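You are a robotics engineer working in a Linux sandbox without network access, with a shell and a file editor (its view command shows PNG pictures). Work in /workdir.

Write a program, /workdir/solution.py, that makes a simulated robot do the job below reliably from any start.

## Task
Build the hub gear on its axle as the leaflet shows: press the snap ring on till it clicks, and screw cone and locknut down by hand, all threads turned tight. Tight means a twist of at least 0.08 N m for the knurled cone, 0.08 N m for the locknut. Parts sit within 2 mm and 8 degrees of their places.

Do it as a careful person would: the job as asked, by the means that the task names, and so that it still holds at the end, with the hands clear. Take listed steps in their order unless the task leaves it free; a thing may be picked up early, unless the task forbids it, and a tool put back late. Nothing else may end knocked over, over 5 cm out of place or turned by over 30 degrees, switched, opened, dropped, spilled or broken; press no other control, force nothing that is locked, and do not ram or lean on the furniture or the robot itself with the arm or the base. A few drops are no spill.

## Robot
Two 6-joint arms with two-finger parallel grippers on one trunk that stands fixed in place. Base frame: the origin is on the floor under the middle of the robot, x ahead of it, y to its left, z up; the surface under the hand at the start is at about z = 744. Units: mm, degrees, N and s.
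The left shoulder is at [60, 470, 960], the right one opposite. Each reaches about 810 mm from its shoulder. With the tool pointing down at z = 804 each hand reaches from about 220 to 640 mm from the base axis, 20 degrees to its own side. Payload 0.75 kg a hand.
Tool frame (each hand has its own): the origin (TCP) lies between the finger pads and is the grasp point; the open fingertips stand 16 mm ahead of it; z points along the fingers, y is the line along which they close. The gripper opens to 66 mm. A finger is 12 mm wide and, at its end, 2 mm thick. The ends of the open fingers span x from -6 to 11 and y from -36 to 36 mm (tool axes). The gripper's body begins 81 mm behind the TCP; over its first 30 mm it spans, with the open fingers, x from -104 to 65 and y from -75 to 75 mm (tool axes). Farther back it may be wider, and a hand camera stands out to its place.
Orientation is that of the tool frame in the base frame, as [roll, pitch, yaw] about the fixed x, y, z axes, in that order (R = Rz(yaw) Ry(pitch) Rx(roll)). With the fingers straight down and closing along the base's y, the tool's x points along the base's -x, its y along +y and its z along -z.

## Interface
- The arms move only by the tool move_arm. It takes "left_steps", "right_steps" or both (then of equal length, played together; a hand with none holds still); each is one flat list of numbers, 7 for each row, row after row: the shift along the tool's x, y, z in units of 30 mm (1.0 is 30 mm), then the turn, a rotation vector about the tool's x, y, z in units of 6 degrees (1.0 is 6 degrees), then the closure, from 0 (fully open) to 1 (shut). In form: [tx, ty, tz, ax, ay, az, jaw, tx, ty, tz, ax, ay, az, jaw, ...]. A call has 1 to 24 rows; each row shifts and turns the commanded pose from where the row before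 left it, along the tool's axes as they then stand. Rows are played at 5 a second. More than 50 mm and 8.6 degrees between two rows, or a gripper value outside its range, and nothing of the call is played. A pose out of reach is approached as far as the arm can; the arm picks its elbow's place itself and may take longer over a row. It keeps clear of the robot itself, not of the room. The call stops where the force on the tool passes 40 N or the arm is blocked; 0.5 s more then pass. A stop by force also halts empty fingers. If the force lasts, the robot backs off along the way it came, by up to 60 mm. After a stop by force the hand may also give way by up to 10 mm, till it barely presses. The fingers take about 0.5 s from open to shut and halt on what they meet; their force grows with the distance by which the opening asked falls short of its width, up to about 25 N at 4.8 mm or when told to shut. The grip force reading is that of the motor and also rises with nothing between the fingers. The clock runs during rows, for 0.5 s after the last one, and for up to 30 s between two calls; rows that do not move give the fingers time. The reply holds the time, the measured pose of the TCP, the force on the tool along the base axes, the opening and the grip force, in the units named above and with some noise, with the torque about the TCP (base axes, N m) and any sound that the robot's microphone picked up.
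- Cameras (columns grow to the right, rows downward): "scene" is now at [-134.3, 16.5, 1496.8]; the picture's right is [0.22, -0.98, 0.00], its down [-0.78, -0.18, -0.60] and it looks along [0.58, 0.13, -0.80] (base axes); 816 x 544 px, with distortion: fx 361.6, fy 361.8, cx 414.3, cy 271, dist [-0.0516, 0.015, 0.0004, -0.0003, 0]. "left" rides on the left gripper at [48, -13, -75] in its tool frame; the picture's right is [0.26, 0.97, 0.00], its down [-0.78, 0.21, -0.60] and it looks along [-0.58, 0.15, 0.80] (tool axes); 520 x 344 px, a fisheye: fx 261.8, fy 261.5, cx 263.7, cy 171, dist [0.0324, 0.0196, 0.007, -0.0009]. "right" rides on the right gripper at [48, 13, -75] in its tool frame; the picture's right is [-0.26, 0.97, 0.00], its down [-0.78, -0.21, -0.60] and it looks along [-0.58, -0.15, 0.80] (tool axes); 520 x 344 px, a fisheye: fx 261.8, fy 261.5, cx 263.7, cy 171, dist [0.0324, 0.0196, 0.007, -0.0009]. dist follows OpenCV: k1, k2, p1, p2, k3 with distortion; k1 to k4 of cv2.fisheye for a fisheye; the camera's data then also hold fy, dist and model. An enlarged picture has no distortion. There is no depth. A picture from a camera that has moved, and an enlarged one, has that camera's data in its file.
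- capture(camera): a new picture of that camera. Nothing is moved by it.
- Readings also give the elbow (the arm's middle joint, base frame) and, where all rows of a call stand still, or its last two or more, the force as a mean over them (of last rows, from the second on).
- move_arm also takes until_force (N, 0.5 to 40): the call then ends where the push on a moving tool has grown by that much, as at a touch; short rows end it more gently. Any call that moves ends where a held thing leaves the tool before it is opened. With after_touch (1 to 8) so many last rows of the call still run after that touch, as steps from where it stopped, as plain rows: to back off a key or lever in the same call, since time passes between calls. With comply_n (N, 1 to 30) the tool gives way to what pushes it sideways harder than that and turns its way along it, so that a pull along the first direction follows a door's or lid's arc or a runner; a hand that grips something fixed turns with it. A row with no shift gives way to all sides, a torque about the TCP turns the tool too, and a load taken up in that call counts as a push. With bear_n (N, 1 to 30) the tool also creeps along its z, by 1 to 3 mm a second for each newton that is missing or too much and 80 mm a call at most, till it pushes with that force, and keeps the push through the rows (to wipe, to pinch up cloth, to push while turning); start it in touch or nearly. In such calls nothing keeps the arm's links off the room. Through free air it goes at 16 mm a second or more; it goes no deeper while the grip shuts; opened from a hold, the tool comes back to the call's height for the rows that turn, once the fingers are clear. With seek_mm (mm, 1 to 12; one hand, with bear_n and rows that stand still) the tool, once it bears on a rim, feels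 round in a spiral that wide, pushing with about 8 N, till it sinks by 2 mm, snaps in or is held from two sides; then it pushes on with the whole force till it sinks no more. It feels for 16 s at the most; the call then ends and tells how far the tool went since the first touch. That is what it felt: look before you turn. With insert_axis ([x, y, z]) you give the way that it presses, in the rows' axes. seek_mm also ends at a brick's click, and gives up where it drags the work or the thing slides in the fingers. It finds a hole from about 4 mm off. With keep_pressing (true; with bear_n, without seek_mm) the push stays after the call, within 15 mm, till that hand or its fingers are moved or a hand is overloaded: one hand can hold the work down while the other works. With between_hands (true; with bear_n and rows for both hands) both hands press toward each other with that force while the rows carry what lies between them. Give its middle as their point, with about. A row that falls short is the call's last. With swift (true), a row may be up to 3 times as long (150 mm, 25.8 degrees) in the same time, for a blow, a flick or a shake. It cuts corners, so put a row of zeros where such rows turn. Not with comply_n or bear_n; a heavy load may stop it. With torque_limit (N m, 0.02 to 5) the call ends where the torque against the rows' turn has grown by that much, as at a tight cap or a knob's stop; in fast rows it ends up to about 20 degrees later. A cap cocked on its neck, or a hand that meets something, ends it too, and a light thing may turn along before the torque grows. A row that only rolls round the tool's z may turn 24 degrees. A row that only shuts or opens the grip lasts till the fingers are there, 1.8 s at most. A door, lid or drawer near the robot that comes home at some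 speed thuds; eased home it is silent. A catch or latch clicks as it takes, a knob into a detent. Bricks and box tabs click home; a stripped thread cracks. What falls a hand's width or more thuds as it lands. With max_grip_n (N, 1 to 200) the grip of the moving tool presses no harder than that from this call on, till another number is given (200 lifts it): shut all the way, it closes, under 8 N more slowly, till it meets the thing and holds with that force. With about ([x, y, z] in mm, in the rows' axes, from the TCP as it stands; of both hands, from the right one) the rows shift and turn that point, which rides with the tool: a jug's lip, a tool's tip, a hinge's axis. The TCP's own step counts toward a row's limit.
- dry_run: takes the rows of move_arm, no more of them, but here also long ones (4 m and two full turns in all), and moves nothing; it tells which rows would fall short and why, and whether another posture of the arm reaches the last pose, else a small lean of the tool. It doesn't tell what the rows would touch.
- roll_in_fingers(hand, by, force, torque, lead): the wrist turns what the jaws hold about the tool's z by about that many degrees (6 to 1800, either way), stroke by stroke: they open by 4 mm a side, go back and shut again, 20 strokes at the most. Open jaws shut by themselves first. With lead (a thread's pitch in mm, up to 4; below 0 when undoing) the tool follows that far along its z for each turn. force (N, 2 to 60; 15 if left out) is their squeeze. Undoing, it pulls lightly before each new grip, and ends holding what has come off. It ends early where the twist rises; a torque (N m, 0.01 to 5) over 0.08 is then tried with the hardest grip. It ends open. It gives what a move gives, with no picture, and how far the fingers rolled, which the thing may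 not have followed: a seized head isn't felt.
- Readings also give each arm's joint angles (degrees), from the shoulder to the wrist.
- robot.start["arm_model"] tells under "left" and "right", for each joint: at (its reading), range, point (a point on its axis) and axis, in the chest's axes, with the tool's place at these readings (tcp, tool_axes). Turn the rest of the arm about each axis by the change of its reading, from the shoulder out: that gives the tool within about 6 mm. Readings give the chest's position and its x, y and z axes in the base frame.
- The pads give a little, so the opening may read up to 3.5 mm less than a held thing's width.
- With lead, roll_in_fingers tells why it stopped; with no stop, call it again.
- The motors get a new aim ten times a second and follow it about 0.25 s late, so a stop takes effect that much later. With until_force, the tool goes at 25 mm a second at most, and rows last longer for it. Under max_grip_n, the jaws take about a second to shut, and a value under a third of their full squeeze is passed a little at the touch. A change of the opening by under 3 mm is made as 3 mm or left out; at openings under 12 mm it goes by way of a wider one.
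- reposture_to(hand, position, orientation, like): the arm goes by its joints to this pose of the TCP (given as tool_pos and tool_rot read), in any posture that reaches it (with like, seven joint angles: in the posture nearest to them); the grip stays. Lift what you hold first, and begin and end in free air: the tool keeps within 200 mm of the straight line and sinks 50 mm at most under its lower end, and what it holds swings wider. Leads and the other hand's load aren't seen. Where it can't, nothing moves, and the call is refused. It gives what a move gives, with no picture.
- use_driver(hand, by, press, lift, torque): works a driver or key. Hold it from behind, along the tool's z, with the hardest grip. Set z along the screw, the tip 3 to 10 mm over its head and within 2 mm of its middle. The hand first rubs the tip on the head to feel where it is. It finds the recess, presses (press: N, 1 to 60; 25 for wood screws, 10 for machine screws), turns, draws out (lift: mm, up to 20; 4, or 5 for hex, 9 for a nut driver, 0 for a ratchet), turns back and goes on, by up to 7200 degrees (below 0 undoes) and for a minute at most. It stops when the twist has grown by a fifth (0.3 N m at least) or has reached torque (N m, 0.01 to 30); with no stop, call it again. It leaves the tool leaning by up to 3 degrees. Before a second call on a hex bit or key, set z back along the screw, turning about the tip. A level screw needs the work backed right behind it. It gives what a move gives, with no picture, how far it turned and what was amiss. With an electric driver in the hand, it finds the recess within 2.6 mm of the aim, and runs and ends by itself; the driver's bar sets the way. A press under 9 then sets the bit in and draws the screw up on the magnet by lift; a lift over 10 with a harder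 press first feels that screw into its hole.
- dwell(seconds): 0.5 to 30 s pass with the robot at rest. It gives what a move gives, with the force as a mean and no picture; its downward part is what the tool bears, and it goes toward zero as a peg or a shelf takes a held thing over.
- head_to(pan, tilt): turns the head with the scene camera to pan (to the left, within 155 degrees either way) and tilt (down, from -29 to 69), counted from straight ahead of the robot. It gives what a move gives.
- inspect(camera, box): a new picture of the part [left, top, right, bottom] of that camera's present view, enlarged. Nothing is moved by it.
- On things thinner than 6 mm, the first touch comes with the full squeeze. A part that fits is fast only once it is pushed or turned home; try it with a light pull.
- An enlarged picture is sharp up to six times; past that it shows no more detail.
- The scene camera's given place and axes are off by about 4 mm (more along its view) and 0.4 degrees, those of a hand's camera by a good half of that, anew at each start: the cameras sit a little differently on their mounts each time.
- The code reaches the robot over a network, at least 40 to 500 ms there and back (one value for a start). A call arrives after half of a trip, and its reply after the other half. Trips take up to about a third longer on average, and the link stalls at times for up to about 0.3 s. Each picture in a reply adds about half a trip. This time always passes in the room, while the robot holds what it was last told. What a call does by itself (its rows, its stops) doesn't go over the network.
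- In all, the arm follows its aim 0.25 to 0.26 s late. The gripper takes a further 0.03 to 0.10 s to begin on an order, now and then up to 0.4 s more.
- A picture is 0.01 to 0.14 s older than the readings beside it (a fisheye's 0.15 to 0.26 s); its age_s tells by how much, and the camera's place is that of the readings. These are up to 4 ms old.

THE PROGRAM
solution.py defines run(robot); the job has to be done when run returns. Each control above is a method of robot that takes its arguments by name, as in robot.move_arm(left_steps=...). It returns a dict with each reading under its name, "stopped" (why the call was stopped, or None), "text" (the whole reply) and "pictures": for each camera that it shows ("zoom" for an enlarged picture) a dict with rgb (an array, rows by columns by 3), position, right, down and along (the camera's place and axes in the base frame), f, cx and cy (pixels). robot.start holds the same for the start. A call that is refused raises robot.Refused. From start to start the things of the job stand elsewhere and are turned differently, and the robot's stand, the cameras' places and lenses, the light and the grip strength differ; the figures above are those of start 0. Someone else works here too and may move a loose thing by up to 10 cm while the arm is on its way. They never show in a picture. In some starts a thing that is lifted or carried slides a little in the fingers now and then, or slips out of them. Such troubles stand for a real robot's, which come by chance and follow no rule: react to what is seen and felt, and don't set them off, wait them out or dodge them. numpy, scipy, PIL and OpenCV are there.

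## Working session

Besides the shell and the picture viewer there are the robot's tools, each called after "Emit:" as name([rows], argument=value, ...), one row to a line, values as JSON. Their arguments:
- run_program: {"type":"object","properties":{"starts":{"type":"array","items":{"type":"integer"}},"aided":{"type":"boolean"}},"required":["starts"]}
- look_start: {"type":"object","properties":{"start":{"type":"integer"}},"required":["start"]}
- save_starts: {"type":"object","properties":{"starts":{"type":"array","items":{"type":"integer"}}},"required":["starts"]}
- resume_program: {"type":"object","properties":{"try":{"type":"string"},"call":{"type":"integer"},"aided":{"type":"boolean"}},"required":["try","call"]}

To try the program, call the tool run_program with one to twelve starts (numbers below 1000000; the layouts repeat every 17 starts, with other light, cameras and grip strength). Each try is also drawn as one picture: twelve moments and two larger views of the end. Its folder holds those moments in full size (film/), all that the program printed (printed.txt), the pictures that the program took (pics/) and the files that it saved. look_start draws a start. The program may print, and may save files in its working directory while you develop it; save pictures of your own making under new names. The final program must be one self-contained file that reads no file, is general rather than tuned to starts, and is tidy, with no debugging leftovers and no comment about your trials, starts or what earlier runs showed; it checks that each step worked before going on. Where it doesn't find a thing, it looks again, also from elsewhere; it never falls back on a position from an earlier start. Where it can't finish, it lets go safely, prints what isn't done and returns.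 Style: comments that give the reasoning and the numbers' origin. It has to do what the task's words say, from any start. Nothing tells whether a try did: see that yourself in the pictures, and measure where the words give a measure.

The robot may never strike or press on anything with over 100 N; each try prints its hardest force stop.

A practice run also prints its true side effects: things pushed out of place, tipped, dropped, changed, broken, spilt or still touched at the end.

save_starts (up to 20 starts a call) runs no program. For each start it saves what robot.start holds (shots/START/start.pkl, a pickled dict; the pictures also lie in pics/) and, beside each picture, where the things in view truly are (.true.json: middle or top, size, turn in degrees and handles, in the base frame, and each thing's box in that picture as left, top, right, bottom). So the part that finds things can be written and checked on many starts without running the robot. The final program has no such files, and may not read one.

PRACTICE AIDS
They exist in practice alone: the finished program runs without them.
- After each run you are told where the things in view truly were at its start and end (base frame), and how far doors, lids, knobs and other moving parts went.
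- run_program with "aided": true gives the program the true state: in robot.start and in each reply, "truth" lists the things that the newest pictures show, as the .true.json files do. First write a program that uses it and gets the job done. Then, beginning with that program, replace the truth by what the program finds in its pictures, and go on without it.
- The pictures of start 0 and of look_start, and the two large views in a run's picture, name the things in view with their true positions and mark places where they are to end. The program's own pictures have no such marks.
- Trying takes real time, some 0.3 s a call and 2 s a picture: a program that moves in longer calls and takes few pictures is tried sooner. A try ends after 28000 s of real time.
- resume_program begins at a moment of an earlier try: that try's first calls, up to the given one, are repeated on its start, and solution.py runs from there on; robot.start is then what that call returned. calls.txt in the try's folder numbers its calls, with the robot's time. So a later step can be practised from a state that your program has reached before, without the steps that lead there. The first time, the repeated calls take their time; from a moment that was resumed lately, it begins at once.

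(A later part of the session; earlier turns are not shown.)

```bash
cd /workdir; ls; ls src dev; wc -l src/*; cat src/10_math.py src/20_vision.py
```

```text
dev
m0.png
m1.png
pics
runs
shots
solution.py
src
start0
dev:
__pycache__
a1.py
a2.py
a3.py
a4.py
a5.py
a6.py
a7.py
a8.py
b1.py
b2.py
b3.py
b4.py
b5.py
b6.py
b7.py
ba.py
basefits.pkl
basefits2.pkl
build.py
core.py
dbg.py
kin.py
mont.py
off.py
pio.py
plot.py
seq.py
truth.py
x1.py
x2.py
x3.py
x4.py
x5.py
x6.py

src:
10_math.py
20_vision.py
30_shapes.py
40_arm.py
50_calibration.py
55_finding.py
60_bench.py
70_survey.py
80_handling.py
   86 src/10_math.py
  286 src/20_vision.py
  214 src/30_shapes.py
  253 src/40_arm.py
  100 src/50_calibration.py
  132 src/55_finding.py
  114 src/60_bench.py
  141 src/70_survey.py
  208 src/80_handling.py
 1534 total
import math

import cv2
import numpy as np
from scipy.optimize import least_squares
from scipy.spatial import ConvexHull
from scipy.spatial.transform import Rotation

# ---------------------------------------------------------------------------------------------
# Frames. Lengths are in mm, angles in degrees; a pose is a 4 x 4 matrix.
# ---------------------------------------------------------------------------------------------

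DEG = math.pi / 180
UP = np.array([0.0, 0.0, 1.0])


def rot(vector):
    return cv2.Rodrigues(np.asarray(vector, float) * DEG)[0]


def rotvec(matrix):
    return Rotation.from_matrix(matrix).as_rotvec() / DEG


def rot_y(angle):
    return rot([0, angle, 0])


def rot_z(angle):
    return rot([0, 0, angle])


def pose(position=(0, 0, 0), rotation=None):
    T = np.eye(4)
    T[:3, 3] = position
    if rotation is not None:
        T[:3, :3] = rotation
    return T


def inverse(T):
    return pose(-T[:3, :3].T @ T[:3, 3], T[:3, :3].T)


def apply(T, points):
    return np.asarray(points, float) @ T[:3, :3].T + T[:3, 3]


def shifted(T, shift):
    return pose(T[:3, 3] + shift, T[:3, :3])


def turned(T, vector, about):
    """T turned by a rotation vector (base axes) about a point."""
    R = rot(vector)
    return pose(about + R @ (T[:3, 3] - about), R @ T[:3, :3])


def unit(v):
    return v / (np.linalg.norm(v, axis=-1, keepdims=True) + 1e-12)


def norm(v):
    return float(np.linalg.norm(v))


def wrap(angle, period=360.0):
    return (angle + period / 2) % period - period / 2


def heading(v):
    return math.atan2(v[1], v[0]) / DEG


def polar(radius, angle, z=0.0):
    return np.array([radius * math.cos(angle * DEG), radius * math.sin(angle * DEG), z])


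def lean_of(T):
    return math.acos(np.clip(T[2, 2], -1, 1)) / DEG


def yaw_of(T):
    return math.atan2(T[1, 0] - T[0, 1], T[0, 0] + T[1, 1]) / DEG


# ---------------------------------------------------------------------------------------------
# Seeing. Each thing is a wire model; its pose is found by laying the wires on the picture's
# edges. This needs no colour thresholds, so the light and the cameras' colour casts matter little.
# ---------------------------------------------------------------------------------------------

class Shape:
    """Edges to look for, and the solids that can hide them, in the thing's own frame."""

    def __init__(self):
        self.points, self.tangents = np.zeros((0, 3)), np.zeros((0, 3))
        self.tags = np.zeros(0, int)
        self.barrels, self.tubes, self.blocks = [], [], []

    def _edge(self, points, tangents, tag):
        self.points = np.vstack([self.points, points])
        self.tangents = np.vstack([self.tangents, unit(tangents)])
        self.tags = np.append(self.tags, np.full(len(points), tag))
        return self

    def circle(self, radius, z, at=(0, 0), tag=0, span=(0, 360), step=1.0):
        count = max(6, int(np.clip(2 * math.pi * radius / step, 28, 120) * (span[1] - span[0]) / 360))
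        a = (span[0] + (np.arange(count) + 0.5) / count * (span[1] - span[0])) * DEG
        c, s = np.cos(a), np.sin(a)
        return self._edge(np.stack([at[0] + radius * c, at[1] + radius * s, 0 * a + z], 1),
                          np.stack([-s, c, 0 * a], 1), tag)

    def line(self, a, b, tag=0, step=1.0):
        a, b = np.asarray(a, float), np.asarray(b, float)
        count = max(1, int(round(norm(b - a) / step)))
        t = (np.arange(count)[:, None] + 0.5) / count
        return self._edge(a + t * (b - a), np.tile(b - a, (count, 1)), tag)

    def outline(self, corners, z, tag=0, step=1.0):
        for a, b in zip(corners, np.roll(corners, -1, 0)):
            self.line([a[0], a[1], z], [b[0], b[1], z], tag, step)
        return self

    def barrel(self, radius, z0, z1, at=(0, 0), tag=0):
        """A cylinder's two side contours, which depend on where it is seen from."""
        self.barrels.append((radius, z0, z1, np.asarray(at, float), tag))
        return self

    def tube(self, inner, outer, z0, z1, at=(0, 0)):
        self.tubes.append((inner, outer, z0, z1, np.asarray(at, float)))
        return self

    def block(self, corners):
        """A convex solid, kept as its faces' planes."""
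        self.blocks.append(ConvexHull(np.asarray(corners, float)).equations)
        return self

    def prism(self, corners, z0, z1):
        return self.block([[x, y, z] for x, y in corners for z in (z0, z1)])

    def edges(self, eye):
        points, tangents, tags = [self.points], [self.tangents], [self.tags]
        for radius, z0, z1, at, tag in self.barrels:
            way = eye[:2] - at
            if norm(way) > 1.2 * radius:
                count = int(np.clip((z1 - z0) / 0.8, 3, 30))
                z = z0 + (np.arange(count) + 0.5) / count * (z1 - z0)
                for side in (-1, 1):
                    foot = polar(radius, heading(way) + side * math.acos(radius / norm(way)) / DEG)
                    points.append(foot + [at[0], at[1], 0] + z[:, None] * UP)
                    tangents.append(np.tile(UP, (count, 1)))
                    tags.append(np.full(count, tag))
        return np.vstack(points), np.vstack(tangents), np.concatenate(tags)

    def hides(self, points, eye, grow):
        """Which points lie behind one of the solids, these being grown by so many mm."""
        way = eye - points
        hidden = np.zeros(len(points), bool)
        rise = np.where(np.abs(way[:, 2]) < 1e-6, 1e-6, way[:, 2])
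        for inner, outer, z0, z1, at in self.tubes:
            ta, tb = (z0 - grow - points[:, 2]) / rise, (z1 + grow - points[:, 2]) / rise
            t0, t1 = np.maximum(np.minimum(ta, tb), 0), np.minimum(np.maximum(ta, tb), 1)
            p, w = points[:, :2] - at, way[:, :2]
            nearest = np.minimum(np.maximum(-(p * w).sum(1) / ((w * w).sum(1) + 1e-9), t0), t1)
            r0, r1, least = (np.linalg.norm(p + t[:, None] * w, axis=1) for t in (t0, t1, nearest))
            hidden |= (t0 < t1) & (least < outer + grow) & (np.maximum(r0, r1) > inner - grow - (inner == 0))
        for planes in self.blocks:
            out, rate = points @ planes[:, :3].T + planes[:, 3] - grow, way @ planes[:, :3].T
            t = -out / np.where(np.abs(rate) < 1e-9, 1e-9, rate)
            hidden |= np.where(rate < 0, t, 0).max(1).clip(0) < np.where(rate >= 0, t, 1).min(1).clip(None, 1)
        return hidden


class View:
    """An enlarged picture (it has no distortion) with the pose that its camera is taken to have."""

    def __init__(self, picture, camera=None):
        self.camera = camera_pose(picture) if camera is None else camera
        self.f, self.centre = picture["f"], np.array([picture["cx"], picture["cy"]])
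        self.rgb = np.asarray(picture["rgb"], np.float32)
        self.size = np.array(self.rgb.shape[1::-1])
        # The square root evens out the contrast of dark and of bright parts.
        self.image = cv2.GaussianBlur(16 * np.sqrt(self.rgb + 8), (0, 0), 0.8)
        self._fields = {}

    def project(self, points):
        p = (np.asarray(points, float) - self.camera[:3, 3]) @ self.camera[:3, :3]
        return self.f * p[..., :2] / np.maximum(p[..., 2:], 1.0) + self.centre

    def ray(self, pixel):
        return self.camera[:3, :3] @ np.append((np.asarray(pixel) - self.centre) / self.f, 1)

    def on_level(self, pixel, z):
        way = self.ray(pixel)
        return self.camera[:3, 3] + way * (z - self.camera[2, 3]) / way[2]

    def scale(self, point):
        """Pixels per mm at a point."""
        return self.f / max(1.0, (point - self.camera[:3, 3]) @ self.camera[:3, 2])

    def inside(self, pixels, margin=3):
        return ((pixels > margin) & (pixels < self.size - 1 - margin)).all(-1)

    def sample(self, pixels, image=None):
        pixels = np.asarray(pixels, np.float32)
        flat = pixels.reshape(len(pixels), -1, 2)
        got = cv2.remap(self.image if image is None else image, flat[..., 0], flat[..., 1],
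                        cv2.INTER_LINEAR, borderMode=cv2.BORDER_REPLICATE)
        return got.reshape(pixels.shape[:-1] + (-1,))

    def field(self, shrink):
        if shrink not in self._fields:
            small = cv2.resize(self.image, None, fx=1 / shrink, fy=1 / shrink, interpolation=cv2.INTER_AREA)
            self._fields[shrink] = edge_field(small)
        return self._fields[shrink]

    def visible(self, shape, T, others=(), tags=None):
        """The shape's edge points (base frame) that nothing hides, with their tangents."""
        eye = apply(inverse(T), self.camera[:3, 3])
        points, tangents, tag = shape.edges(eye)
        keep = ~shape.hides(points, eye, -0.08)
        if tags is not None:
            keep &= np.isin(tag, tags)
        points, tangents, tag = apply(T, points[keep]), tangents[keep] @ T[:3, :3].T, tag[keep]
        keep = (points - self.camera[:3, 3]) @ self.camera[:3, 2] > 10
        for other, place, grow in others:
            back = inverse(place)
            keep &= ~other.hides(apply(back, points), apply(back, self.camera[:3, 3]), grow)
        return points[keep], tangents[keep], tag[keep]

    def normals(self, points, tangents):
        pixels = self.project(points)
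        along = unit(self.project(points + 0.1 * tangents) - pixels)
        return pixels, np.stack([-along[:, 1], along[:, 0]], 1)


def camera_pose(picture):
    u, _, vt = np.linalg.svd(np.stack([picture[k] for k in ("right", "down", "along")], 1))
    return pose(picture["position"], u @ vt)


def edge_field(image, floor=2.5):
    """Each pixel's edge direction as a doubled angle, so that dark-to-light and light-to-dark
    count alike. Its length saturates, so a faint true edge counts about as much as a glaring one."""
    gx, gy = (cv2.Sobel(image, cv2.CV_32F, *d, scale=1 / 8) for d in ((1, 0), (0, 1)))
    xx, yy, xy = (gx * gx).mean(2), (gy * gy).mean(2), (gx * gy).mean(2)
    return np.dstack([xx - yy, 2 * xy]) / (xx + yy + floor ** 2)[..., None]


def doubled(normals):
    return np.stack([normals[:, 0] ** 2 - normals[:, 1] ** 2, 2 * normals[:, 0] * normals[:, 1]], 1)


def slide_scores(field, pixels, normals, reach):
    """How well the edges fit for every shift of up to so many pixels."""
    low = np.floor(pixels.min(0)).astype(int)
    cell = np.round(pixels - low).astype(int)
    pattern = np.zeros((cell[:, 1].max() + 1, cell[:, 0].max() + 1, 2), np.float32)
    np.add.at(pattern, (cell[:, 1], cell[:, 0]), doubled(normals) / len(pixels))
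    move = np.float32([[1, 0, reach - low[0]], [0, 1, reach - low[1]]])
    window = cv2.warpAffine(field, move, (pattern.shape[1] + 2 * reach, pattern.shape[0] + 2 * reach),
                            flags=cv2.INTER_NEAREST)
    return cv2.matchTemplate(window, pattern, cv2.TM_CCORR)


def slide(view, shape, guesses, reach_mm, others=(), tags=None, shrink=2):
    """The best of the guessed poses, each shifted across the line of sight to where it fits best."""
    best = (-1.0, guesses[0])
    for T in guesses:
        points, tangents, _ = view.visible(shape, T, others, tags)
        if len(points) < 8:
            continue
        middle = points.mean(0)
        scale = view.scale(middle)
        reach = int(reach_mm * scale / shrink) + 1
        pixels, normals = view.normals(points, tangents)
        keep = view.inside(pixels, -reach * shrink)
        if keep.sum() < 8:
            continue
        scores = slide_scores(view.field(shrink), (pixels[keep] + 0.5) / shrink - 0.5, normals[keep], reach)
        row, column = np.unravel_index(scores.argmax(), scores.shape)
        if scores[row, column] > best[0]:
            shift = view.camera[:3, :2] @ [column - reach, row - reach] * shrink / scale
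            best = (float(scores[row, column]), shifted(T, shift))
    return best


def agreement(view, shape, T, others=()):
    """How well the picture's edges run along the shape's: about 0.8 at best and 0 by chance."""
    pixels, normals = view.normals(*view.visible(shape, T, others)[:2])
    keep = view.inside(pixels)
    if keep.sum() < 8:
        return 0.0
    shrink = 1 if view.scale(T[:3, 3]) < 5 else 2
    found = view.sample((pixels[keep] + 0.5) / shrink - 0.5, view.field(shrink))
    return float((found * doubled(normals[keep])).sum(1).mean())


def nearest_edges(view, pixels, normals, reach):
    """Along each normal: the offset of the likeliest edge, and that edge's strength."""
    steps = np.arange(-math.ceil(reach) - 2, math.ceil(reach) + 2.1, 0.5)
    along = np.stack([normals[:, 1], -normals[:, 0]], 1)
    line = pixels[:, None] + steps[None, :, None] * normals[:, None]
    profile = sum(view.sample(line + k * along[:, None]) for k in (-1.5, 0, 1.5)) / 3
    slope = np.sqrt(((profile[:, 2:] - profile[:, :-2]) ** 2).mean(2))
    steps, mid = steps[2:-2], slope[:, 1:-1]
    peak = (mid >= slope[:, :-2]) & (mid > slope[:, 2:])
    merit = peak * mid / (mid + 6) * np.exp(-0.5 * (steps / (0.7 * reach)) ** 2)
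    k, rows = merit.argmax(1), np.arange(len(pixels))
    a, b, c = slope[rows, k], slope[rows, k + 1], slope[rows, k + 2]
    offset = steps[k] + 0.25 * np.clip((a - c) / np.minimum(a - 2 * b + c, -1e-6), -1, 1)
    return offset, b * peak[rows, k]


class Fit:
    """A fitted pose, with the share of the edges that were found and the pose's covariance
    (shift of the thing's origin in mm, then turn about it in degrees; base axes)."""

    def __init__(self, T, share=0.0, count=0, info=None, prior=None):
        self.T, self.share, self.count = T, share, count
        self.info = np.zeros((6, 6)) if info is None else info
        self.cov = np.eye(6) * 1e4 if prior is None else np.linalg.inv(self.info + prior)


def spread(shift, lean, yaw, height=None):
    """The information matrix of a guess with these standard deviations."""
    return np.diag(1 / np.array([shift, shift, shift if height is None else height, lean, lean, yaw]) ** 2)


def pose_step(T, start):
    return np.append(T[:3, 3] - start[:3, 3], rotvec(T[:3, :3] @ start[:3, :3].T))


def stepped(T, step):
    return pose(T[:3, 3] + step[:3], rot(step[3:]) @ T[:3, :3])


def refine(sights, shape, T, prior, expected=None, tags=None, reaches=(8, 5, 3, 3, 2, 2)):
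    """Robust least squares of a shape's pose on the edges in one or more (view, hiders) pairs.
    The prior is the information matrix of the expected pose."""
    expected = T if expected is None else expected
    fit = Fit(T)
    for reach in reaches:
        rows, offsets, strengths = [], [], []
        for view, others in sights:
            points, tangents, _ = view.visible(shape, T, others, tags)
            pixels, normals = view.normals(points, tangents)
            keep = view.inside(pixels)
            if keep.any():
                points, pixels, normals = points[keep], pixels[keep], normals[keep]
                offset, strength = nearest_edges(view, pixels, normals, reach)
                rate = np.stack([((view.project(points + 0.01 * e) - pixels) * normals).sum(1) / 0.01
                                 for e in np.eye(3)], 1)
                rows.append(np.hstack([rate, np.cross(points - T[:3, 3], rate) * DEG]))
                offsets.append(offset)
                strengths.append(strength)
        if sum(map(len, rows)) < 8:
            return Fit(T)
        J, offset, strength = np.vstack(rows), np.concatenate(offsets), np.concatenate(strengths)
        # Neighbouring points share their errors (bevels, glints), so one counts as 1.5 px.
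        trust = strength ** 2 / (strength ** 2 + 2.5 ** 2) / 1.5 ** 2
        step = np.zeros(6)
        for _ in range(4):
            weight = trust * np.clip(1 - ((offset - J @ step) / (0.9 * reach)) ** 2, 0, 1) ** 2
            info = J.T @ (J * weight[:, None])
            step = np.linalg.solve(info + prior, J.T @ (weight * offset) - prior @ pose_step(T, expected))
        T = stepped(T, step)
        found = (np.abs(offset - J @ step) < 1.0) & (strength > 1.5)
        fit = Fit(T, float(found.mean()), int(found.sum()), info, prior)
    return fit
```

```bash
cd /workdir; cat src/30_shapes.py src/40_arm.py
```

```text
# ---------------------------------------------------------------------------------------------
# The kit. Sizes were measured in calibrated close-ups. A part's frame has its origin in the
# middle of its underside and z along its axis.
# ---------------------------------------------------------------------------------------------

AXLE_TOP, AXLE_RADIUS, SUN_TOP = 116.0, 4.75, 54.4
PIN_CIRCLE = 16.9
PAWL = np.array([(7.47, -3.32), (7.47, -0.62), (-4.4, 3.22), (-7.38, 1.98), (-7.38, -2.06), (-5.44, -3.32)])
POCKET = np.array([(7.8, 13.77), (7.8, 17.0), (-4.5, 21.0), (-7.81, 19.58), (-7.81, 15.21), (-5.64, 13.77)])
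POCKET_RADIUS = 17.45        # where the pawl's outline has equal play on all sides of the pocket
PLATE, SHAFT, END = 1, 2, 3  # tags: the base plate, the shaft with the sun, the axle's threaded end


def rectangle(a, b):
    return np.array([[a, b], [-a, b], [-a, -b], [a, -b]], float)


def teeth(count, root, tip, root_width, tip_width, phase=0.0):
    corners = ((root, -root_width), (tip, -tip_width), (tip, tip_width), (root, root_width))
    return np.array([polar(r, phase + k * 360 / count + w / 2 / r / DEG)[:2]
                     for k in range(count) for r, w in corners])


def axle_shape():
    s = Shape().outline(rectangle(31.75, 31.75), 3.8, PLATE, 2).prism(rectangle(31.75, 31.75), 0, 3.8)
    s.outline(rectangle(13.9, 17.8), 24, PLATE, 2).prism(rectangle(13.9, 17.8), 0, 24)
    for corner in rectangle(25, 25):
        s.circle(3.96, 4.86, corner, PLATE)
    s.circle(13.05, 25.5, tag=PLATE).tube(0, 13.05, 24, 25.5)
    s.barrel(9.35, 27, 43, tag=SHAFT).tube(0, 9.35, 24, 44).tube(0, 8.5, 44, SUN_TOP)
    s.barrel(4.69, 57, 94, tag=SHAFT).tube(0, 4.69, 44, AXLE_TOP - 0.9)
    return s.circle(4.07, AXLE_TOP, tag=END, step=0.6).barrel(4.73, 97, 114, tag=END)


def cage_shape():
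    s = Shape().circle(15.35, 5).circle(9.63, 5).circle(15.35, 1.46).circle(9.63, 1.46).tube(9.63, 15.35, 1.46, 5)
    for k in range(10):
        s.circle(2.27, 5, polar(12.5, 36 * k)[:2], tag=1)
    return s


def carrier_shape():
    s = Shape().circle(29, 10).circle(9.74, 10).circle(29, 0.5).barrel(29, 1, 9).tube(9.74, 29, 0.5, 10)
    for k in range(3):
        s.circle(3.13, 10, polar(PIN_CIRCLE, 90 + 120 * k)[:2], step=0.5)
    return s


def pin_shape():
    return Shape().circle(2.1, 20).circle(3, 19).circle(3, 1).barrel(3, 1, 19).tube(0, 3, 1, 19).tube(0, 2.1, 0, 20)


def planet_shape():
    s = Shape().circle(3.79, 10, step=0.5).circle(3.17, 9.37).tube(3.17, 8.4, 0, 9.37).tube(3.79, 7.3, 0, 10)
    return s.outline(teeth(21, 7.38, 8.46, 1.66, 1.3), 10, tag=1, step=0.6).barrel(9.0, 1, 9, tag=1)


def gear_ring_shape():
    s = Shape().circle(29, 17).circle(29, 0.5).barrel(29, 1, 16).circle(24, 22).circle(24, 17)
    s.circle(11.3, 22).circle(11.3, 17).circle(5.92, 17).tube(5.92, 29, 0.5, 17).tube(11.3, 24, 10, 22)
    return s.outline(POCKET, 22, step=0.5).outline(-POCKET, 22, step=0.5)


def pawl_shape():
    s = Shape().outline(PAWL, 13, step=0.5).outline(PAWL, 0.9, step=0.8).prism(PAWL, 0.9, 13)
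    for x, y in PAWL:
        s.line([x, y, 1], [x, y, 12.5])
    return s


def clutch_shape():
    s = Shape().circle(4.94, 12, step=0.6).circle(11, 0.86).barrel(11, 1, 8).tube(4.94, 11, 0.86, 8).tube(4.94, 7.5, 0, 12)
    for a in range(0, 360, 90):
        R = rot_z(a)
        s.circle(11, 12, span=(a - 15, a + 15), step=0.6).circle(7.5, 12, span=(a + 26, a + 64), step=0.6)
        s.circle(11, 8.05, span=(a + 18, a + 72), step=0.6)
        s.prism([(R @ [x, y, 0])[:2] for x in (6, 10.5) for y in (-3.17, 3.17)], 1, 12)
        for y in (-3.17, 3.17):
            s.line(R @ [7, y, 12], R @ [10.5, y, 12], step=0.5).line(R @ [10.53, y, 12], R @ [10.53, y, 8.2], step=0.7)
    return s


def ball_ring_shape():
    s = Shape().circle(29, 15.8).circle(29, 0.5).barrel(29, 1, 15).circle(21, 18).circle(16.5, 18)
    return s.circle(16.1, 15).circle(9.55, 15).tube(9.55, 29, 0.5, 15).tube(16.5, 21, 10, 18)


def driver_shape():
    s = Shape().circle(4.92, 22, step=0.6).circle(21, 12).circle(21, 8).barrel(17.2, 12.5, 20.5)
    s.tube(4.9, 21, 8, 12).tube(4.9, 15, 0, 22).tube(4.9, 17.2, 12, 21)
    for a in (90, 210, 330):
        R = rot_z(a)
        s.circle(16.3, 22, span=(a + 13, a + 107)).circle(17.2, 21.1, span=(a + 13, a + 107))
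        s.circle(17.2, 12, span=(a + 13, a + 107)).line(R @ [15.05, -3.25, 22], R @ [15.05, 3.25, 22], step=0.4)
        for y in (-3.25, 3.25):
            s.line(R @ [15.05, y, 22], R @ [15.95, y, 22], step=0.3).line(R @ [16.92, y, 21], R @ [16.92, y, 12.5], step=0.8)
    return s


def dust_ring_shape():
    return Shape().circle(27, 3).circle(17.34, 3).circle(27, 0).tube(17.34, 27, 0, 3)


def sprocket_shape():
    s = Shape().tube(17.31, 22.36, 0, 3)
    for k in range(13):
        R, between = rot_z(180 + k * 360 / 13), rot_z(180 + (k + 0.5) * 360 / 13)
        s.line(R @ [28.8, -1.8, 3], R @ [28.8, 1.8, 3], step=0.8).line(between @ [22.36, -0.8, 3], between @ [22.36, 0.8, 3])
        s.prism([(R @ [x, side * y, 0])[:2] for x, y in ((22, 2.9), (28.8, 1.8)) for side in (-1, 1)], 0, 3)
        for side in (-1, 1):
            s.line(R @ [28.8, side * 1.8, 3], R @ [24.44, side * 2.5, 3], step=0.8)
    for a in (90, 210, 330):
        R = rot_z(a)
        s.circle(17.31, 3, span=(a + 10, a + 110)).line(R @ [15.24, -2.73, 3], R @ [15.24, 2.73, 3], step=0.3)
        for y in (-2.73, 2.73):
            s.line(R @ [15.24, y, 3], R @ [17, y, 3], step=0.3)
    return s


def snap_ring_shape():
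    return Shape().circle(20.33, 1.25).circle(17.74, 1.25).tube(18.2, 19.9, 0.3, 2.2)


def cone_shape():
    s = Shape().circle(11.8, 8).circle(5.36, 8, step=0.6).circle(4.95, 7.56)
    return s.circle(12.1, 0.4).barrel(12.15, 1, 7).tube(4.95, 11.8, 0.4, 7.56).tube(5.36, 11.8, 0.4, 8)


def nut_shape():
    corners = np.array([polar(9.82, 60 * k)[:2] for k in range(6)])
    s = Shape().circle(5.73, 8, step=0.6).circle(4.95, 7.25).outline(corners, 0.4).tube(4.95, 8.5, 0.4, 7.25)
    for k, (x, y) in enumerate(corners):
        R = rot_z(60 * k + 30)
        s.line([x, y, 1], [x, y, 7], step=0.7).line(R @ [8.5, -2.3, 8], R @ [8.5, 2.3, 8], step=0.5)
        s.circle(8.82, 8, span=(60 * k - 13, 60 * k + 13), step=0.6)
        s.prism([(R @ [u, v, 0])[:2] for u, v in ((6, 3.4), (6, -3.4), (8.5, 4.9), (8.5, -4.9))], 0.4, 7.3)
    return s


def all_round(width, count=60, first=0.0):
    """Grips on a part: the hand's bearing in the part's frame, the width, and the point gripped."""
    return [(first + k * 360 / count, width, (0, 0)) for k in range(count)]


class Kind:
    """A kind of part.
    period: its look repeats every so many degrees about its axis (0: it is round).
    turn: it may be built in turned by any multiple of this.
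    face: the ring (inner radius, outer radius, height) that shows its tone from above.
    tip: how high over its underside the fingers end when they hold it.
    posts: upright cylinders (x, y, radius, top) that hold it, for keeping clear of it."""

    def __init__(self, name, count, shape, radius, height, period, turn, tone, face, tip, grips, posts=None):
        self.name, self.count, self.shape, self.radius, self.height = name, count, shape, radius, height
        self.period, self.turn, self.tone, self.face, self.tip, self.grips = period, turn, tone, face, tip, grips
        self.posts = np.array(posts or [(0, 0, radius, height)], float)


AXLE = axle_shape()
CAGE = Kind("ball cage", 2, cage_shape(), 15.4, 6, 36, 36, "brass", (10, 15, 5), 2.2, all_round(30.7))
CARRIER = Kind("planet carrier", 1, carrier_shape(), 29, 10, 120, 120, "black", (11, 28, 10), 3.5, all_round(58))
PIN = Kind("planet pin", 3, pin_shape(), 3, 20, 0, 6, "steel", (0, 2.6, 20), 13.5, all_round(6))
PLANET = Kind("planet gear", 3, planet_shape(), 9.1, 10, 360 / 21, 6, "steel", (4, 8, 10), 4, all_round(17))
GEAR_RING = Kind("gear ring", 1, gear_ring_shape(), 29, 22, 180, 180, "blue", (12, 28, 19), 9, all_round(58),
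                 [(0, 0, 29, 17), (0, 0, 24, 22)])
# A pawl is held by its ends or, only to be laid elsewhere, by its sides.
PAWL_KIND = Kind("pawl", 2, pawl_shape(), 8.2, 13, 360, 360, "black", (0, 4, 8), 8.5,
                 [(0, 6.5, (-3, -0.1)), (90, 14.85, (0, -1.3)), (180, 6.5, (-3, -0.1)), (270, 14.85, (0, -1.3))],
                 [(-4.3, -0.1, 3.7, 13), (0, -0.8, 3.2, 13), (5, -1.7, 3, 13)])
CLUTCH = Kind("bronze clutch", 1, clutch_shape(), 11, 12, 90, 90, "bronze", (5.5, 10.5, 10), 5.5, all_round(22))
BALL_RING = Kind("ball ring", 1, ball_ring_shape(), 29, 18, 0, 6, "steel", (11, 28, 16), 8, all_round(58),
                 [(0, 0, 29, 16), (0, 0, 21, 18)])
DRIVER = Kind("sprocket driver", 1, driver_shape(), 21, 22, 120, 120, "steel", (6, 17, 21), 15, all_round(34.4),
              [(0, 0, 21, 12), (0, 0, 17.2, 22)])
DUST_RING = Kind("dust ring", 1, dust_ring_shape(), 27, 3, 0, 6, "black", (18, 26.5, 3), 0, all_round(54))
# With 13 teeth, each finger meets a tooth only where the grip lies a quarter of a pitch off one.
SPROCKET = Kind("three-lug sprocket", 1, sprocket_shape(), 28.8, 3, 360, 360, "steel", (17.5, 24, 3), 0,
                all_round(57.4, 26, 90 + 90 / 13))
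SNAP_RING = Kind("snap ring", 1, snap_ring_shape(), 20.3, 2.5, 0, 360, "brass", (17.8, 20.2, 2), -0.5, all_round(40.6))
CONE = Kind("knurled cone", 1, cone_shape(), 12.2, 8, 0, 6, "blue", (5.5, 11.8, 8), 2.5, all_round(24.3))
NUT = Kind("locknut", 1, nut_shape(), 9.8, 8, 60, 60, "steel", (5.7, 8.8, 8), 2.5, all_round(17, 6))
KINDS = (CAGE, CARRIER, PIN, PLANET, GEAR_RING, PAWL_KIND, CLUTCH, BALL_RING, DRIVER, DUST_RING, SPROCKET,
         SNAP_RING, CONE, NUT)

# The kit's mat is one piece with the axle stand and the pegs that parts are laid out on. In the
# axle's frame: its extent in x and y, and for each peg the kind it is for, x, y, the radius and
# height of its seat, and the radius and height of its stub.
MAT = ((-183, 143), (-197, 197))
PEGS = [(CAGE, -98, 168, 13.5, 6, 9.3, 9), (CAGE, -98, 105, 13.5, 6, 9.3, 9), (CARRIER, -23, 118, 14, 4, 9.3, 9),
        (PIN, -160, 170, 8.5, 4, 0, 0), (PIN, -160, 127, 8.5, 4, 0, 0), (PIN, -160, 83.5, 8.5, 4, 0, 0),
        (PLANET, -161, 32, 6.3, 4, 2.7, 9), (PLANET, -161, -18, 6.3, 4, 2.7, 9), (PLANET, -161, -68, 6.3, 4, 2.7, 9),
        (CLUTCH, -98, 41.5, 8, 4, 4.3, 9), (CONE, -98, -22, 9, 4, 4.3, 9), (NUT, -98, -84, 7, 4, 4.3, 9),
        (DRIVER, -26, -112, 8.5, 4, 4.3, 12), (DUST_RING, 59, -165, 21, 8, 16.8, 11),
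        (SPROCKET, 105, -70, 21, 9.5, 14.7, 12.5), (SNAP_RING, -98, -160, 18, 9.7, 17.2, 12)]

PADS = np.array([2.75, 0.0, 16.0])  # midway between the middles of the 10 mm wide fingertips (tool frame)


def fingers_shape(width):
    """Both fingers at this opening, with the edges that their own camera shows cleanly. They are
    toed in by 5.5 degrees, so they grip with their very ends."""
    s = Shape()
    inner = width / 2 - 0.43 + 0.3 * (66 - width) / 46
    for side in (-1, 1):
        end, middle, root = (np.array([[x, side * (inner + y), z] for x, y in corners]) for z, corners in (
            (16, ((-2.25, 0), (7.75, 0), (7.75, 1), (-2.25, 1))),
            (-30, ((-18.5, 4.4), (22.9, 4.4), (16.5, 22.4), (-18.5, 19.4))),
            (-50, ((-25, 6.4), (33, 6.4), (27, 28), (-25, 28)))))
        s.block(np.vstack([end, middle])).block(np.vstack([middle, root])).line(end[0], end[1], step=0.5)
        for k in (0, 2):
            s.line(end[k], end[k] + 0.8 * (middle[k] - end[k]), step=0.7)
    return s


# ---------------------------------------------------------------------------------------------
# The arms. Link lengths and joint ranges are those of robot.start["arm_model"]. Joints are
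# counted waist, shoulder, elbow, forearm roll, wrist pitch, wrist roll, as for the right arm.
# ---------------------------------------------------------------------------------------------

UPPER_ARM, FOREARM, HAND, CRANK = 305.85, 300.0, 199.8, 11.228
SHOULDERS = {"left": np.array([60.0, 470.0, 960.0]), "right": np.array([60.0, -470.0, 960.0])}
OPENING = 66.0
# By how much each joint trails its aim, whichever way it moves; refined while the arm works.
FRICTION = np.array([0.2, 0.75, 0.4, 0.06, 0.06, 0.2])
STIFFNESS = np.array([50, 290, 250, 11, 42, 11])  # N m/rad, from how far the joints give under a push


def forward(side, q):
    fore = rot_z(q[0]) @ rot_y(q[1] + q[2])
    wrist = SHOULDERS[side] + rot_z(q[0]) @ rot_y(q[1] + CRANK)[:, 2] * UPPER_ARM + fore[:, 2] * FOREARM
    R = fore @ rot_z(q[3]) @ rot_y(q[4]) @ rot_z(q[5])
    return pose(wrist + HAND * R[:, 2], R)


def joints(side, T):
    """The elbow-up joint angles for one tool pose or many; NaN where it is out of reach."""
    x, y, z = np.moveaxis(T[..., :3, 3] - HAND * T[..., :3, 2] - SHOULDERS[side], -1, 0)
    cosine = (x * x + y * y + z * z - UPPER_ARM ** 2 - FOREARM ** 2) / (2 * UPPER_ARM * FOREARM)
    bend, waist = np.arccos(np.where(np.abs(cosine) > 1, np.nan, cosine)), np.arctan2(y, x)
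    upper = np.arctan2(np.hypot(x, y), z) - np.arctan2(FOREARM * np.sin(bend), UPPER_ARM + FOREARM * cosine)
    cw, sw, cp, sp = (f(a)[..., None] for a in (waist, upper + bend) for f in (np.cos, np.sin))
    out, across, up = cw * T[..., 0, :3] + sw * T[..., 1, :3], cw * T[..., 1, :3] - sw * T[..., 0, :3], T[..., 2, :3]
    down, along = cp * out - sp * up, sp * out + cp * up  # the tool's axes as the forearm sees them
    return np.stack([waist, upper - CRANK * DEG, bend + CRANK * DEG, np.arctan2(across[..., 2], down[..., 2]),
                     np.arccos(np.clip(along[..., 2], -1, 1)), np.arctan2(along[..., 1], -along[..., 0])], -1) / DEG


def room(q):
    """Degrees left to the nearest joint limit. The elbow stays bent, so that it can still correct,
    and the wrist stays off its singular straight pose."""
    low, high = np.array([-170, -100, 22, -165, 15, -168]), np.array([170, 67, 170, 165, 120, 168])
    return np.nan_to_num(np.minimum(q - low, high - q).min(-1), nan=-1.0)


def loads(q):
    """The levers that gravity has on the shoulder, elbow and wrist pitch, each about 1 at most."""
    fore = rot_y(q[1] + q[2])
    hand = (fore @ rot_z(q[3]) @ rot_y(q[4]))
    wrist = hand[1, 1] * hand[0, 2] - hand[0, 1] * hand[1, 2]
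    elbow = fore[0, 2] + 0.25 * hand[0, 2]
    return np.array([0, 0.6 * math.sin((q[1] + CRANK) * DEG) + 0.4 * elbow, elbow,
                     fore[1, 2] * hand[0, 2] - fore[0, 2] * hand[1, 2], wrist, 0])


def to_pixels(picture, points):
    """Where points, given in the camera's own axes, fall in its plain picture."""
    x, y, z = np.asarray(points, float).T
    k = picture["dist"]
    if picture.get("model") == "fisheye":
        t = np.arctan2(np.hypot(x, y), z)
        stretch = t * (1 + k[0] * t ** 2 + k[1] * t ** 4 + k[2] * t ** 6 + k[3] * t ** 8) / (np.hypot(x, y) + 1e-9)
    else:
        r2 = (x * x + y * y) / z ** 2
        stretch = (1 + k[0] * r2 + k[1] * r2 ** 2) / z
    return np.stack([picture["f"] * x * stretch + picture["cx"], picture["f"] * y * stretch + picture["cy"]], 1)


def box_around(picture, camera, points, margin):
    """The box of the plain picture that holds these points with a margin (mm), or None."""
    local = apply(inverse(camera), np.atleast_2d(points))
    if local[:, 2].min() < 15:
        return None
    pixels = to_pixels(picture, np.vstack([local + margin * np.array(d) for d in
                                           ((1, 0, 0), (-1, 0, 0), (0, 1, 0), (0, -1, 0))]))
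    size = np.array(picture["rgb"].shape[1::-1])
    low, high = np.clip(pixels.min(0), 0, size), np.clip(pixels.max(0), 0, size)
    return [int(round(v)) for v in (*low, *high)] if (high - low).min() > 10 else None


class Trouble(Exception):
    """A step did not work out."""


class Arm:
    """One arm. Its poses are true ones: the readings, corrected by the calibration. The joints are
    soft, so each aim is set ahead by the sag and the friction that the joint will trail by."""

    def __init__(self, robot, side):
        self.robot, self.side = robot, side
        self.lens = robot.start["pictures"][side]
        model = robot.start["arm_model"][side]
        start = pose(robot.start[side + "_tool_pos"], np.array(model["tool_axes"]).T)
        self.given_mount = inverse(start) @ camera_pose(self.lens)
        self.errors = np.zeros(15)  # joint offsets (6), flex under gravity (3), camera mount (6)
        self.trail = np.stack([np.zeros(6), FRICTION], 1)
        self.doubt = np.tile(np.diag([0.2, 0.1]) ** 2, (6, 1, 1))
        self.opening, self.drift = OPENING, np.zeros(3)
        self.part = self.held = None  # what it holds, and that thing's pose in the tool frame
        self.rest_pose = pose([300, 0.92 * SHOULDERS[side][1], 1010], rot_y(180))
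        self.read(robot.start)
        self.restart()

    def read(self, reply):
        self.reply = reply
        R = Rotation.from_euler("xyz", reply[self.side + "_tool_rot"], degrees=True).as_matrix()
        q = joints(self.side, pose(reply[self.side + "_tool_pos"], R))
        self.q = self.q if np.isnan(q).any() else q
        self.width = reply[self.side + "_gripper_width"]

    def bend(self, q, errors=None):
        errors = self.errors if errors is None else errors
        return errors[:6] + loads(q) * [0, errors[6], errors[7], errors[8], errors[8], 0]

    def mount(self, errors=None):
        errors = self.errors if errors is None else errors
        return self.given_mount @ pose(errors[9:12], rot(errors[12:15]))

    def true_pose(self, q, errors=None):
        return forward(self.side, q + self.bend(q, errors))

    @property
    def tool(self):
        return self.true_pose(self.q)

    @property
    def camera(self):
        return self.tool @ self.mount()

    def fingers(self, grow):
        """The fingers as a hider. Their pads give, so on a part they stand wider than they read."""
        return fingers_shape(self.width + 1.3 * (self.part is not None)), self.tool, grow

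    def readings_for(self, T):
        q = joints(self.side, T)
        return q - self.bend(q - self.bend(q))

    def sag(self, q):
        return loads(q) * [0, 1.5, 0.5, 0.0, 0.0, 0] + self.trail[:, 0]

    def learn(self, before):
        """A Kalman step on the sag and the friction of each joint that has just moved freely. The
        robot's own inverse kinematics scatters the joints by 0.05 to 0.2 degrees."""
        miss = self.q - self.want
        for j, scatter in enumerate((0.05, 0.12, 0.2, 0.12, 0.2, 0.15)):
            moved = (self.q[j] - before[j]) * self.way[j]
            if moved > 0.4:
                h = np.array([1.0, -self.way[j]])
                P = self.doubt[j] + np.diag([0.01 + 0.002 * min(moved, 20), 0.003]) ** 2
                gain = P @ h / (h @ P @ h + scatter ** 2)
                self.trail[j] += gain * np.clip(miss[j], -0.6, 0.6)
                self.doubt[j] = P - np.outer(gain, h @ P)

    def rates(self, q, point):
        """By how many mm a point of the tool moves for a degree of each joint."""
        here = apply(self.true_pose(q), point)
        return np.stack([apply(self.true_pose(q + 0.1 * e), point) - here for e in np.eye(6)], 1) / 0.1

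    def play(self, path, opening=None, rest=0, load=0.0, **options):
        """Run through a list of joint readings, one a row, then rest for so many rows. The load is
        a further lead for each joint, to press with."""
        self.opening = self.opening if opening is None else opening
        rows = []
        for q in path:
            # A waist that is to stay gets no lead, or it would creep on.
            self.way = np.where(np.abs(q - self.want) > 0.01, np.sign(q - self.want), self.way * [0, 1, 1, 1, 1, 1])
            self.want = q
            goal = forward(self.side, q - self.sag(q) + self.trail[:, 1] * self.way + load)
            whole = pose_step(goal, self.aim)
            for left in range(int(max(norm(whole[:3]) / 49, norm(whole[3:]) / 8.4)) + 1, 0, -1):
                # The robot rounds each row to 0.1 mm and 0.01 degrees; so is it here, to keep count.
                step = pose_step(inverse(self.aim) @ goal, np.eye(4)) / left
                shift, turn = step[:3].round(1), step[3:].round(2)
                rows.append([*(shift / 30), *(turn / 6)])
                self.aim = self.aim @ pose(shift, rot(turn))
        rows += [[0.0] * 6] * rest
        closure = float(np.clip(1 - self.opening / OPENING, 0, 1))
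        for k in range(0, len(rows), 24):
            steps = [float(v) for row in rows[k:k + 24] for v in (*row, closure)]
            self.read(self.robot.move_arm(**{self.side + "_steps": steps}, **options))
            if self.reply["stopped"]:
                print('STOPPED', self.reply["stopped"], self.reply["text"][:300])  #dbg
                self.restart()
                return False
        LOG.append(dict(side=self.side, q=self.q, aim=self.aim, way=self.way, want=self.want, trail=self.trail.copy(), reply=self.reply))  #dbg
        return True

    def restart(self):
        """After a move that the robot led itself, its aim is only roughly known."""
        self.want, self.way, self.anchor = self.q, np.zeros(6), None
        self.aim = forward(self.side, self.q - self.sag(self.q))

    def room(self, T):
        return room(joints(self.side, T))

    @property
    def wanted(self):
        return self.true_pose(self.want)

    def line(self, goal, start=None, step=30.0):
        """Joint readings along a straight line."""
        start = self.wanted if start is None else start
        way = pose_step(goal, start)
        count = int(max(norm(way[:3]) / step, norm(way[3:]) / 6)) + 1
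        path = [self.readings_for(stepped(start, way * (k + 1) / count)) for k in range(count)]
        if np.isnan(path).any():
            raise Trouble("a pose is out of reach")
        return path

    def go(self, path, opening=None, rest=1):
        """A long move through free air."""
        before, self.anchor, self.drift = self.q, None, np.zeros(3)
        done = self.play(path, opening, rest)
        if done:
            self.learn(before)
        return done

    def jump(self, T):
        """Go by the joints to a pose in free air. This also makes the aim exactly known again."""
        self.want, self.anchor = self.readings_for(T), None
        self.way = np.sign(self.want - self.q)
        self.aim = forward(self.side, self.want - self.sag(self.want) + self.trail[:, 1] * self.way)
        rpy = Rotation.from_matrix(self.aim[:3, :3]).as_euler("xyz", degrees=True)
        self.read(self.robot.reposture_to(hand=self.side, position=self.aim[:3, 3].tolist(), orientation=rpy.tolist()))

    def nudge(self, goal, point, gain=(0.45, 0.45, 0.3), push=0.0, rest=0):
        """A fine step that brings a point of the tool to where it is in the goal pose; returns its miss.
        The big joints only go up and down a fixed line, as their friction makes each reversal
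        coarse. The light wrist joints make the small sideways corrections. A push (N, downward) is
        made by the joints' torques: just aiming lower would shove the tool outward as well."""
        target = apply(goal, point)
        if self.anchor is None or norm((apply(self.anchor, point) - target)[:2]) > 2 or \
                norm(pose_step(goal, self.anchor)[3:]) > 0.8:
            self.anchor = goal
        q = self.line(shifted(self.anchor, (target - apply(self.anchor, point) - self.drift) * UP))[-1]
        rates = self.rates(q, point)
        wrist, way = rates[:2, 3:5], target - apply(self.true_pose(q), point) - self.drift
        q[3:5] += np.linalg.solve(wrist.T @ wrist + 0.05 * np.eye(2), wrist.T @ way[:2])
        path = self.line(self.true_pose(q), step=12.0)[:-1] + [q]
        if not self.play(path, rest=rest, load=-push * rates[2] / STIFFNESS / DEG ** 2 / 1000):
            raise Trouble(f"the {self.side} hand met something")
        miss = apply(self.tool, point) - target
        self.drift = np.clip(self.drift + miss * gain, -4, 4)
        return miss

    def look(self, points, margin):
        """An enlarged picture of what lies around these points, or None if they are out of view."""
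        box = box_around(self.lens, self.camera, points, margin)
        if box is None:
            return None
        picture = self.robot.inspect(camera=self.side, box=box)["pictures"]["zoom"]
        q = joints(self.side, camera_pose(picture) @ inverse(self.given_mount))
        self.q = self.q if np.isnan(q).any() else q
        view = View(picture, self.camera)
        view.arm, view.q = self, self.q
        return view
```

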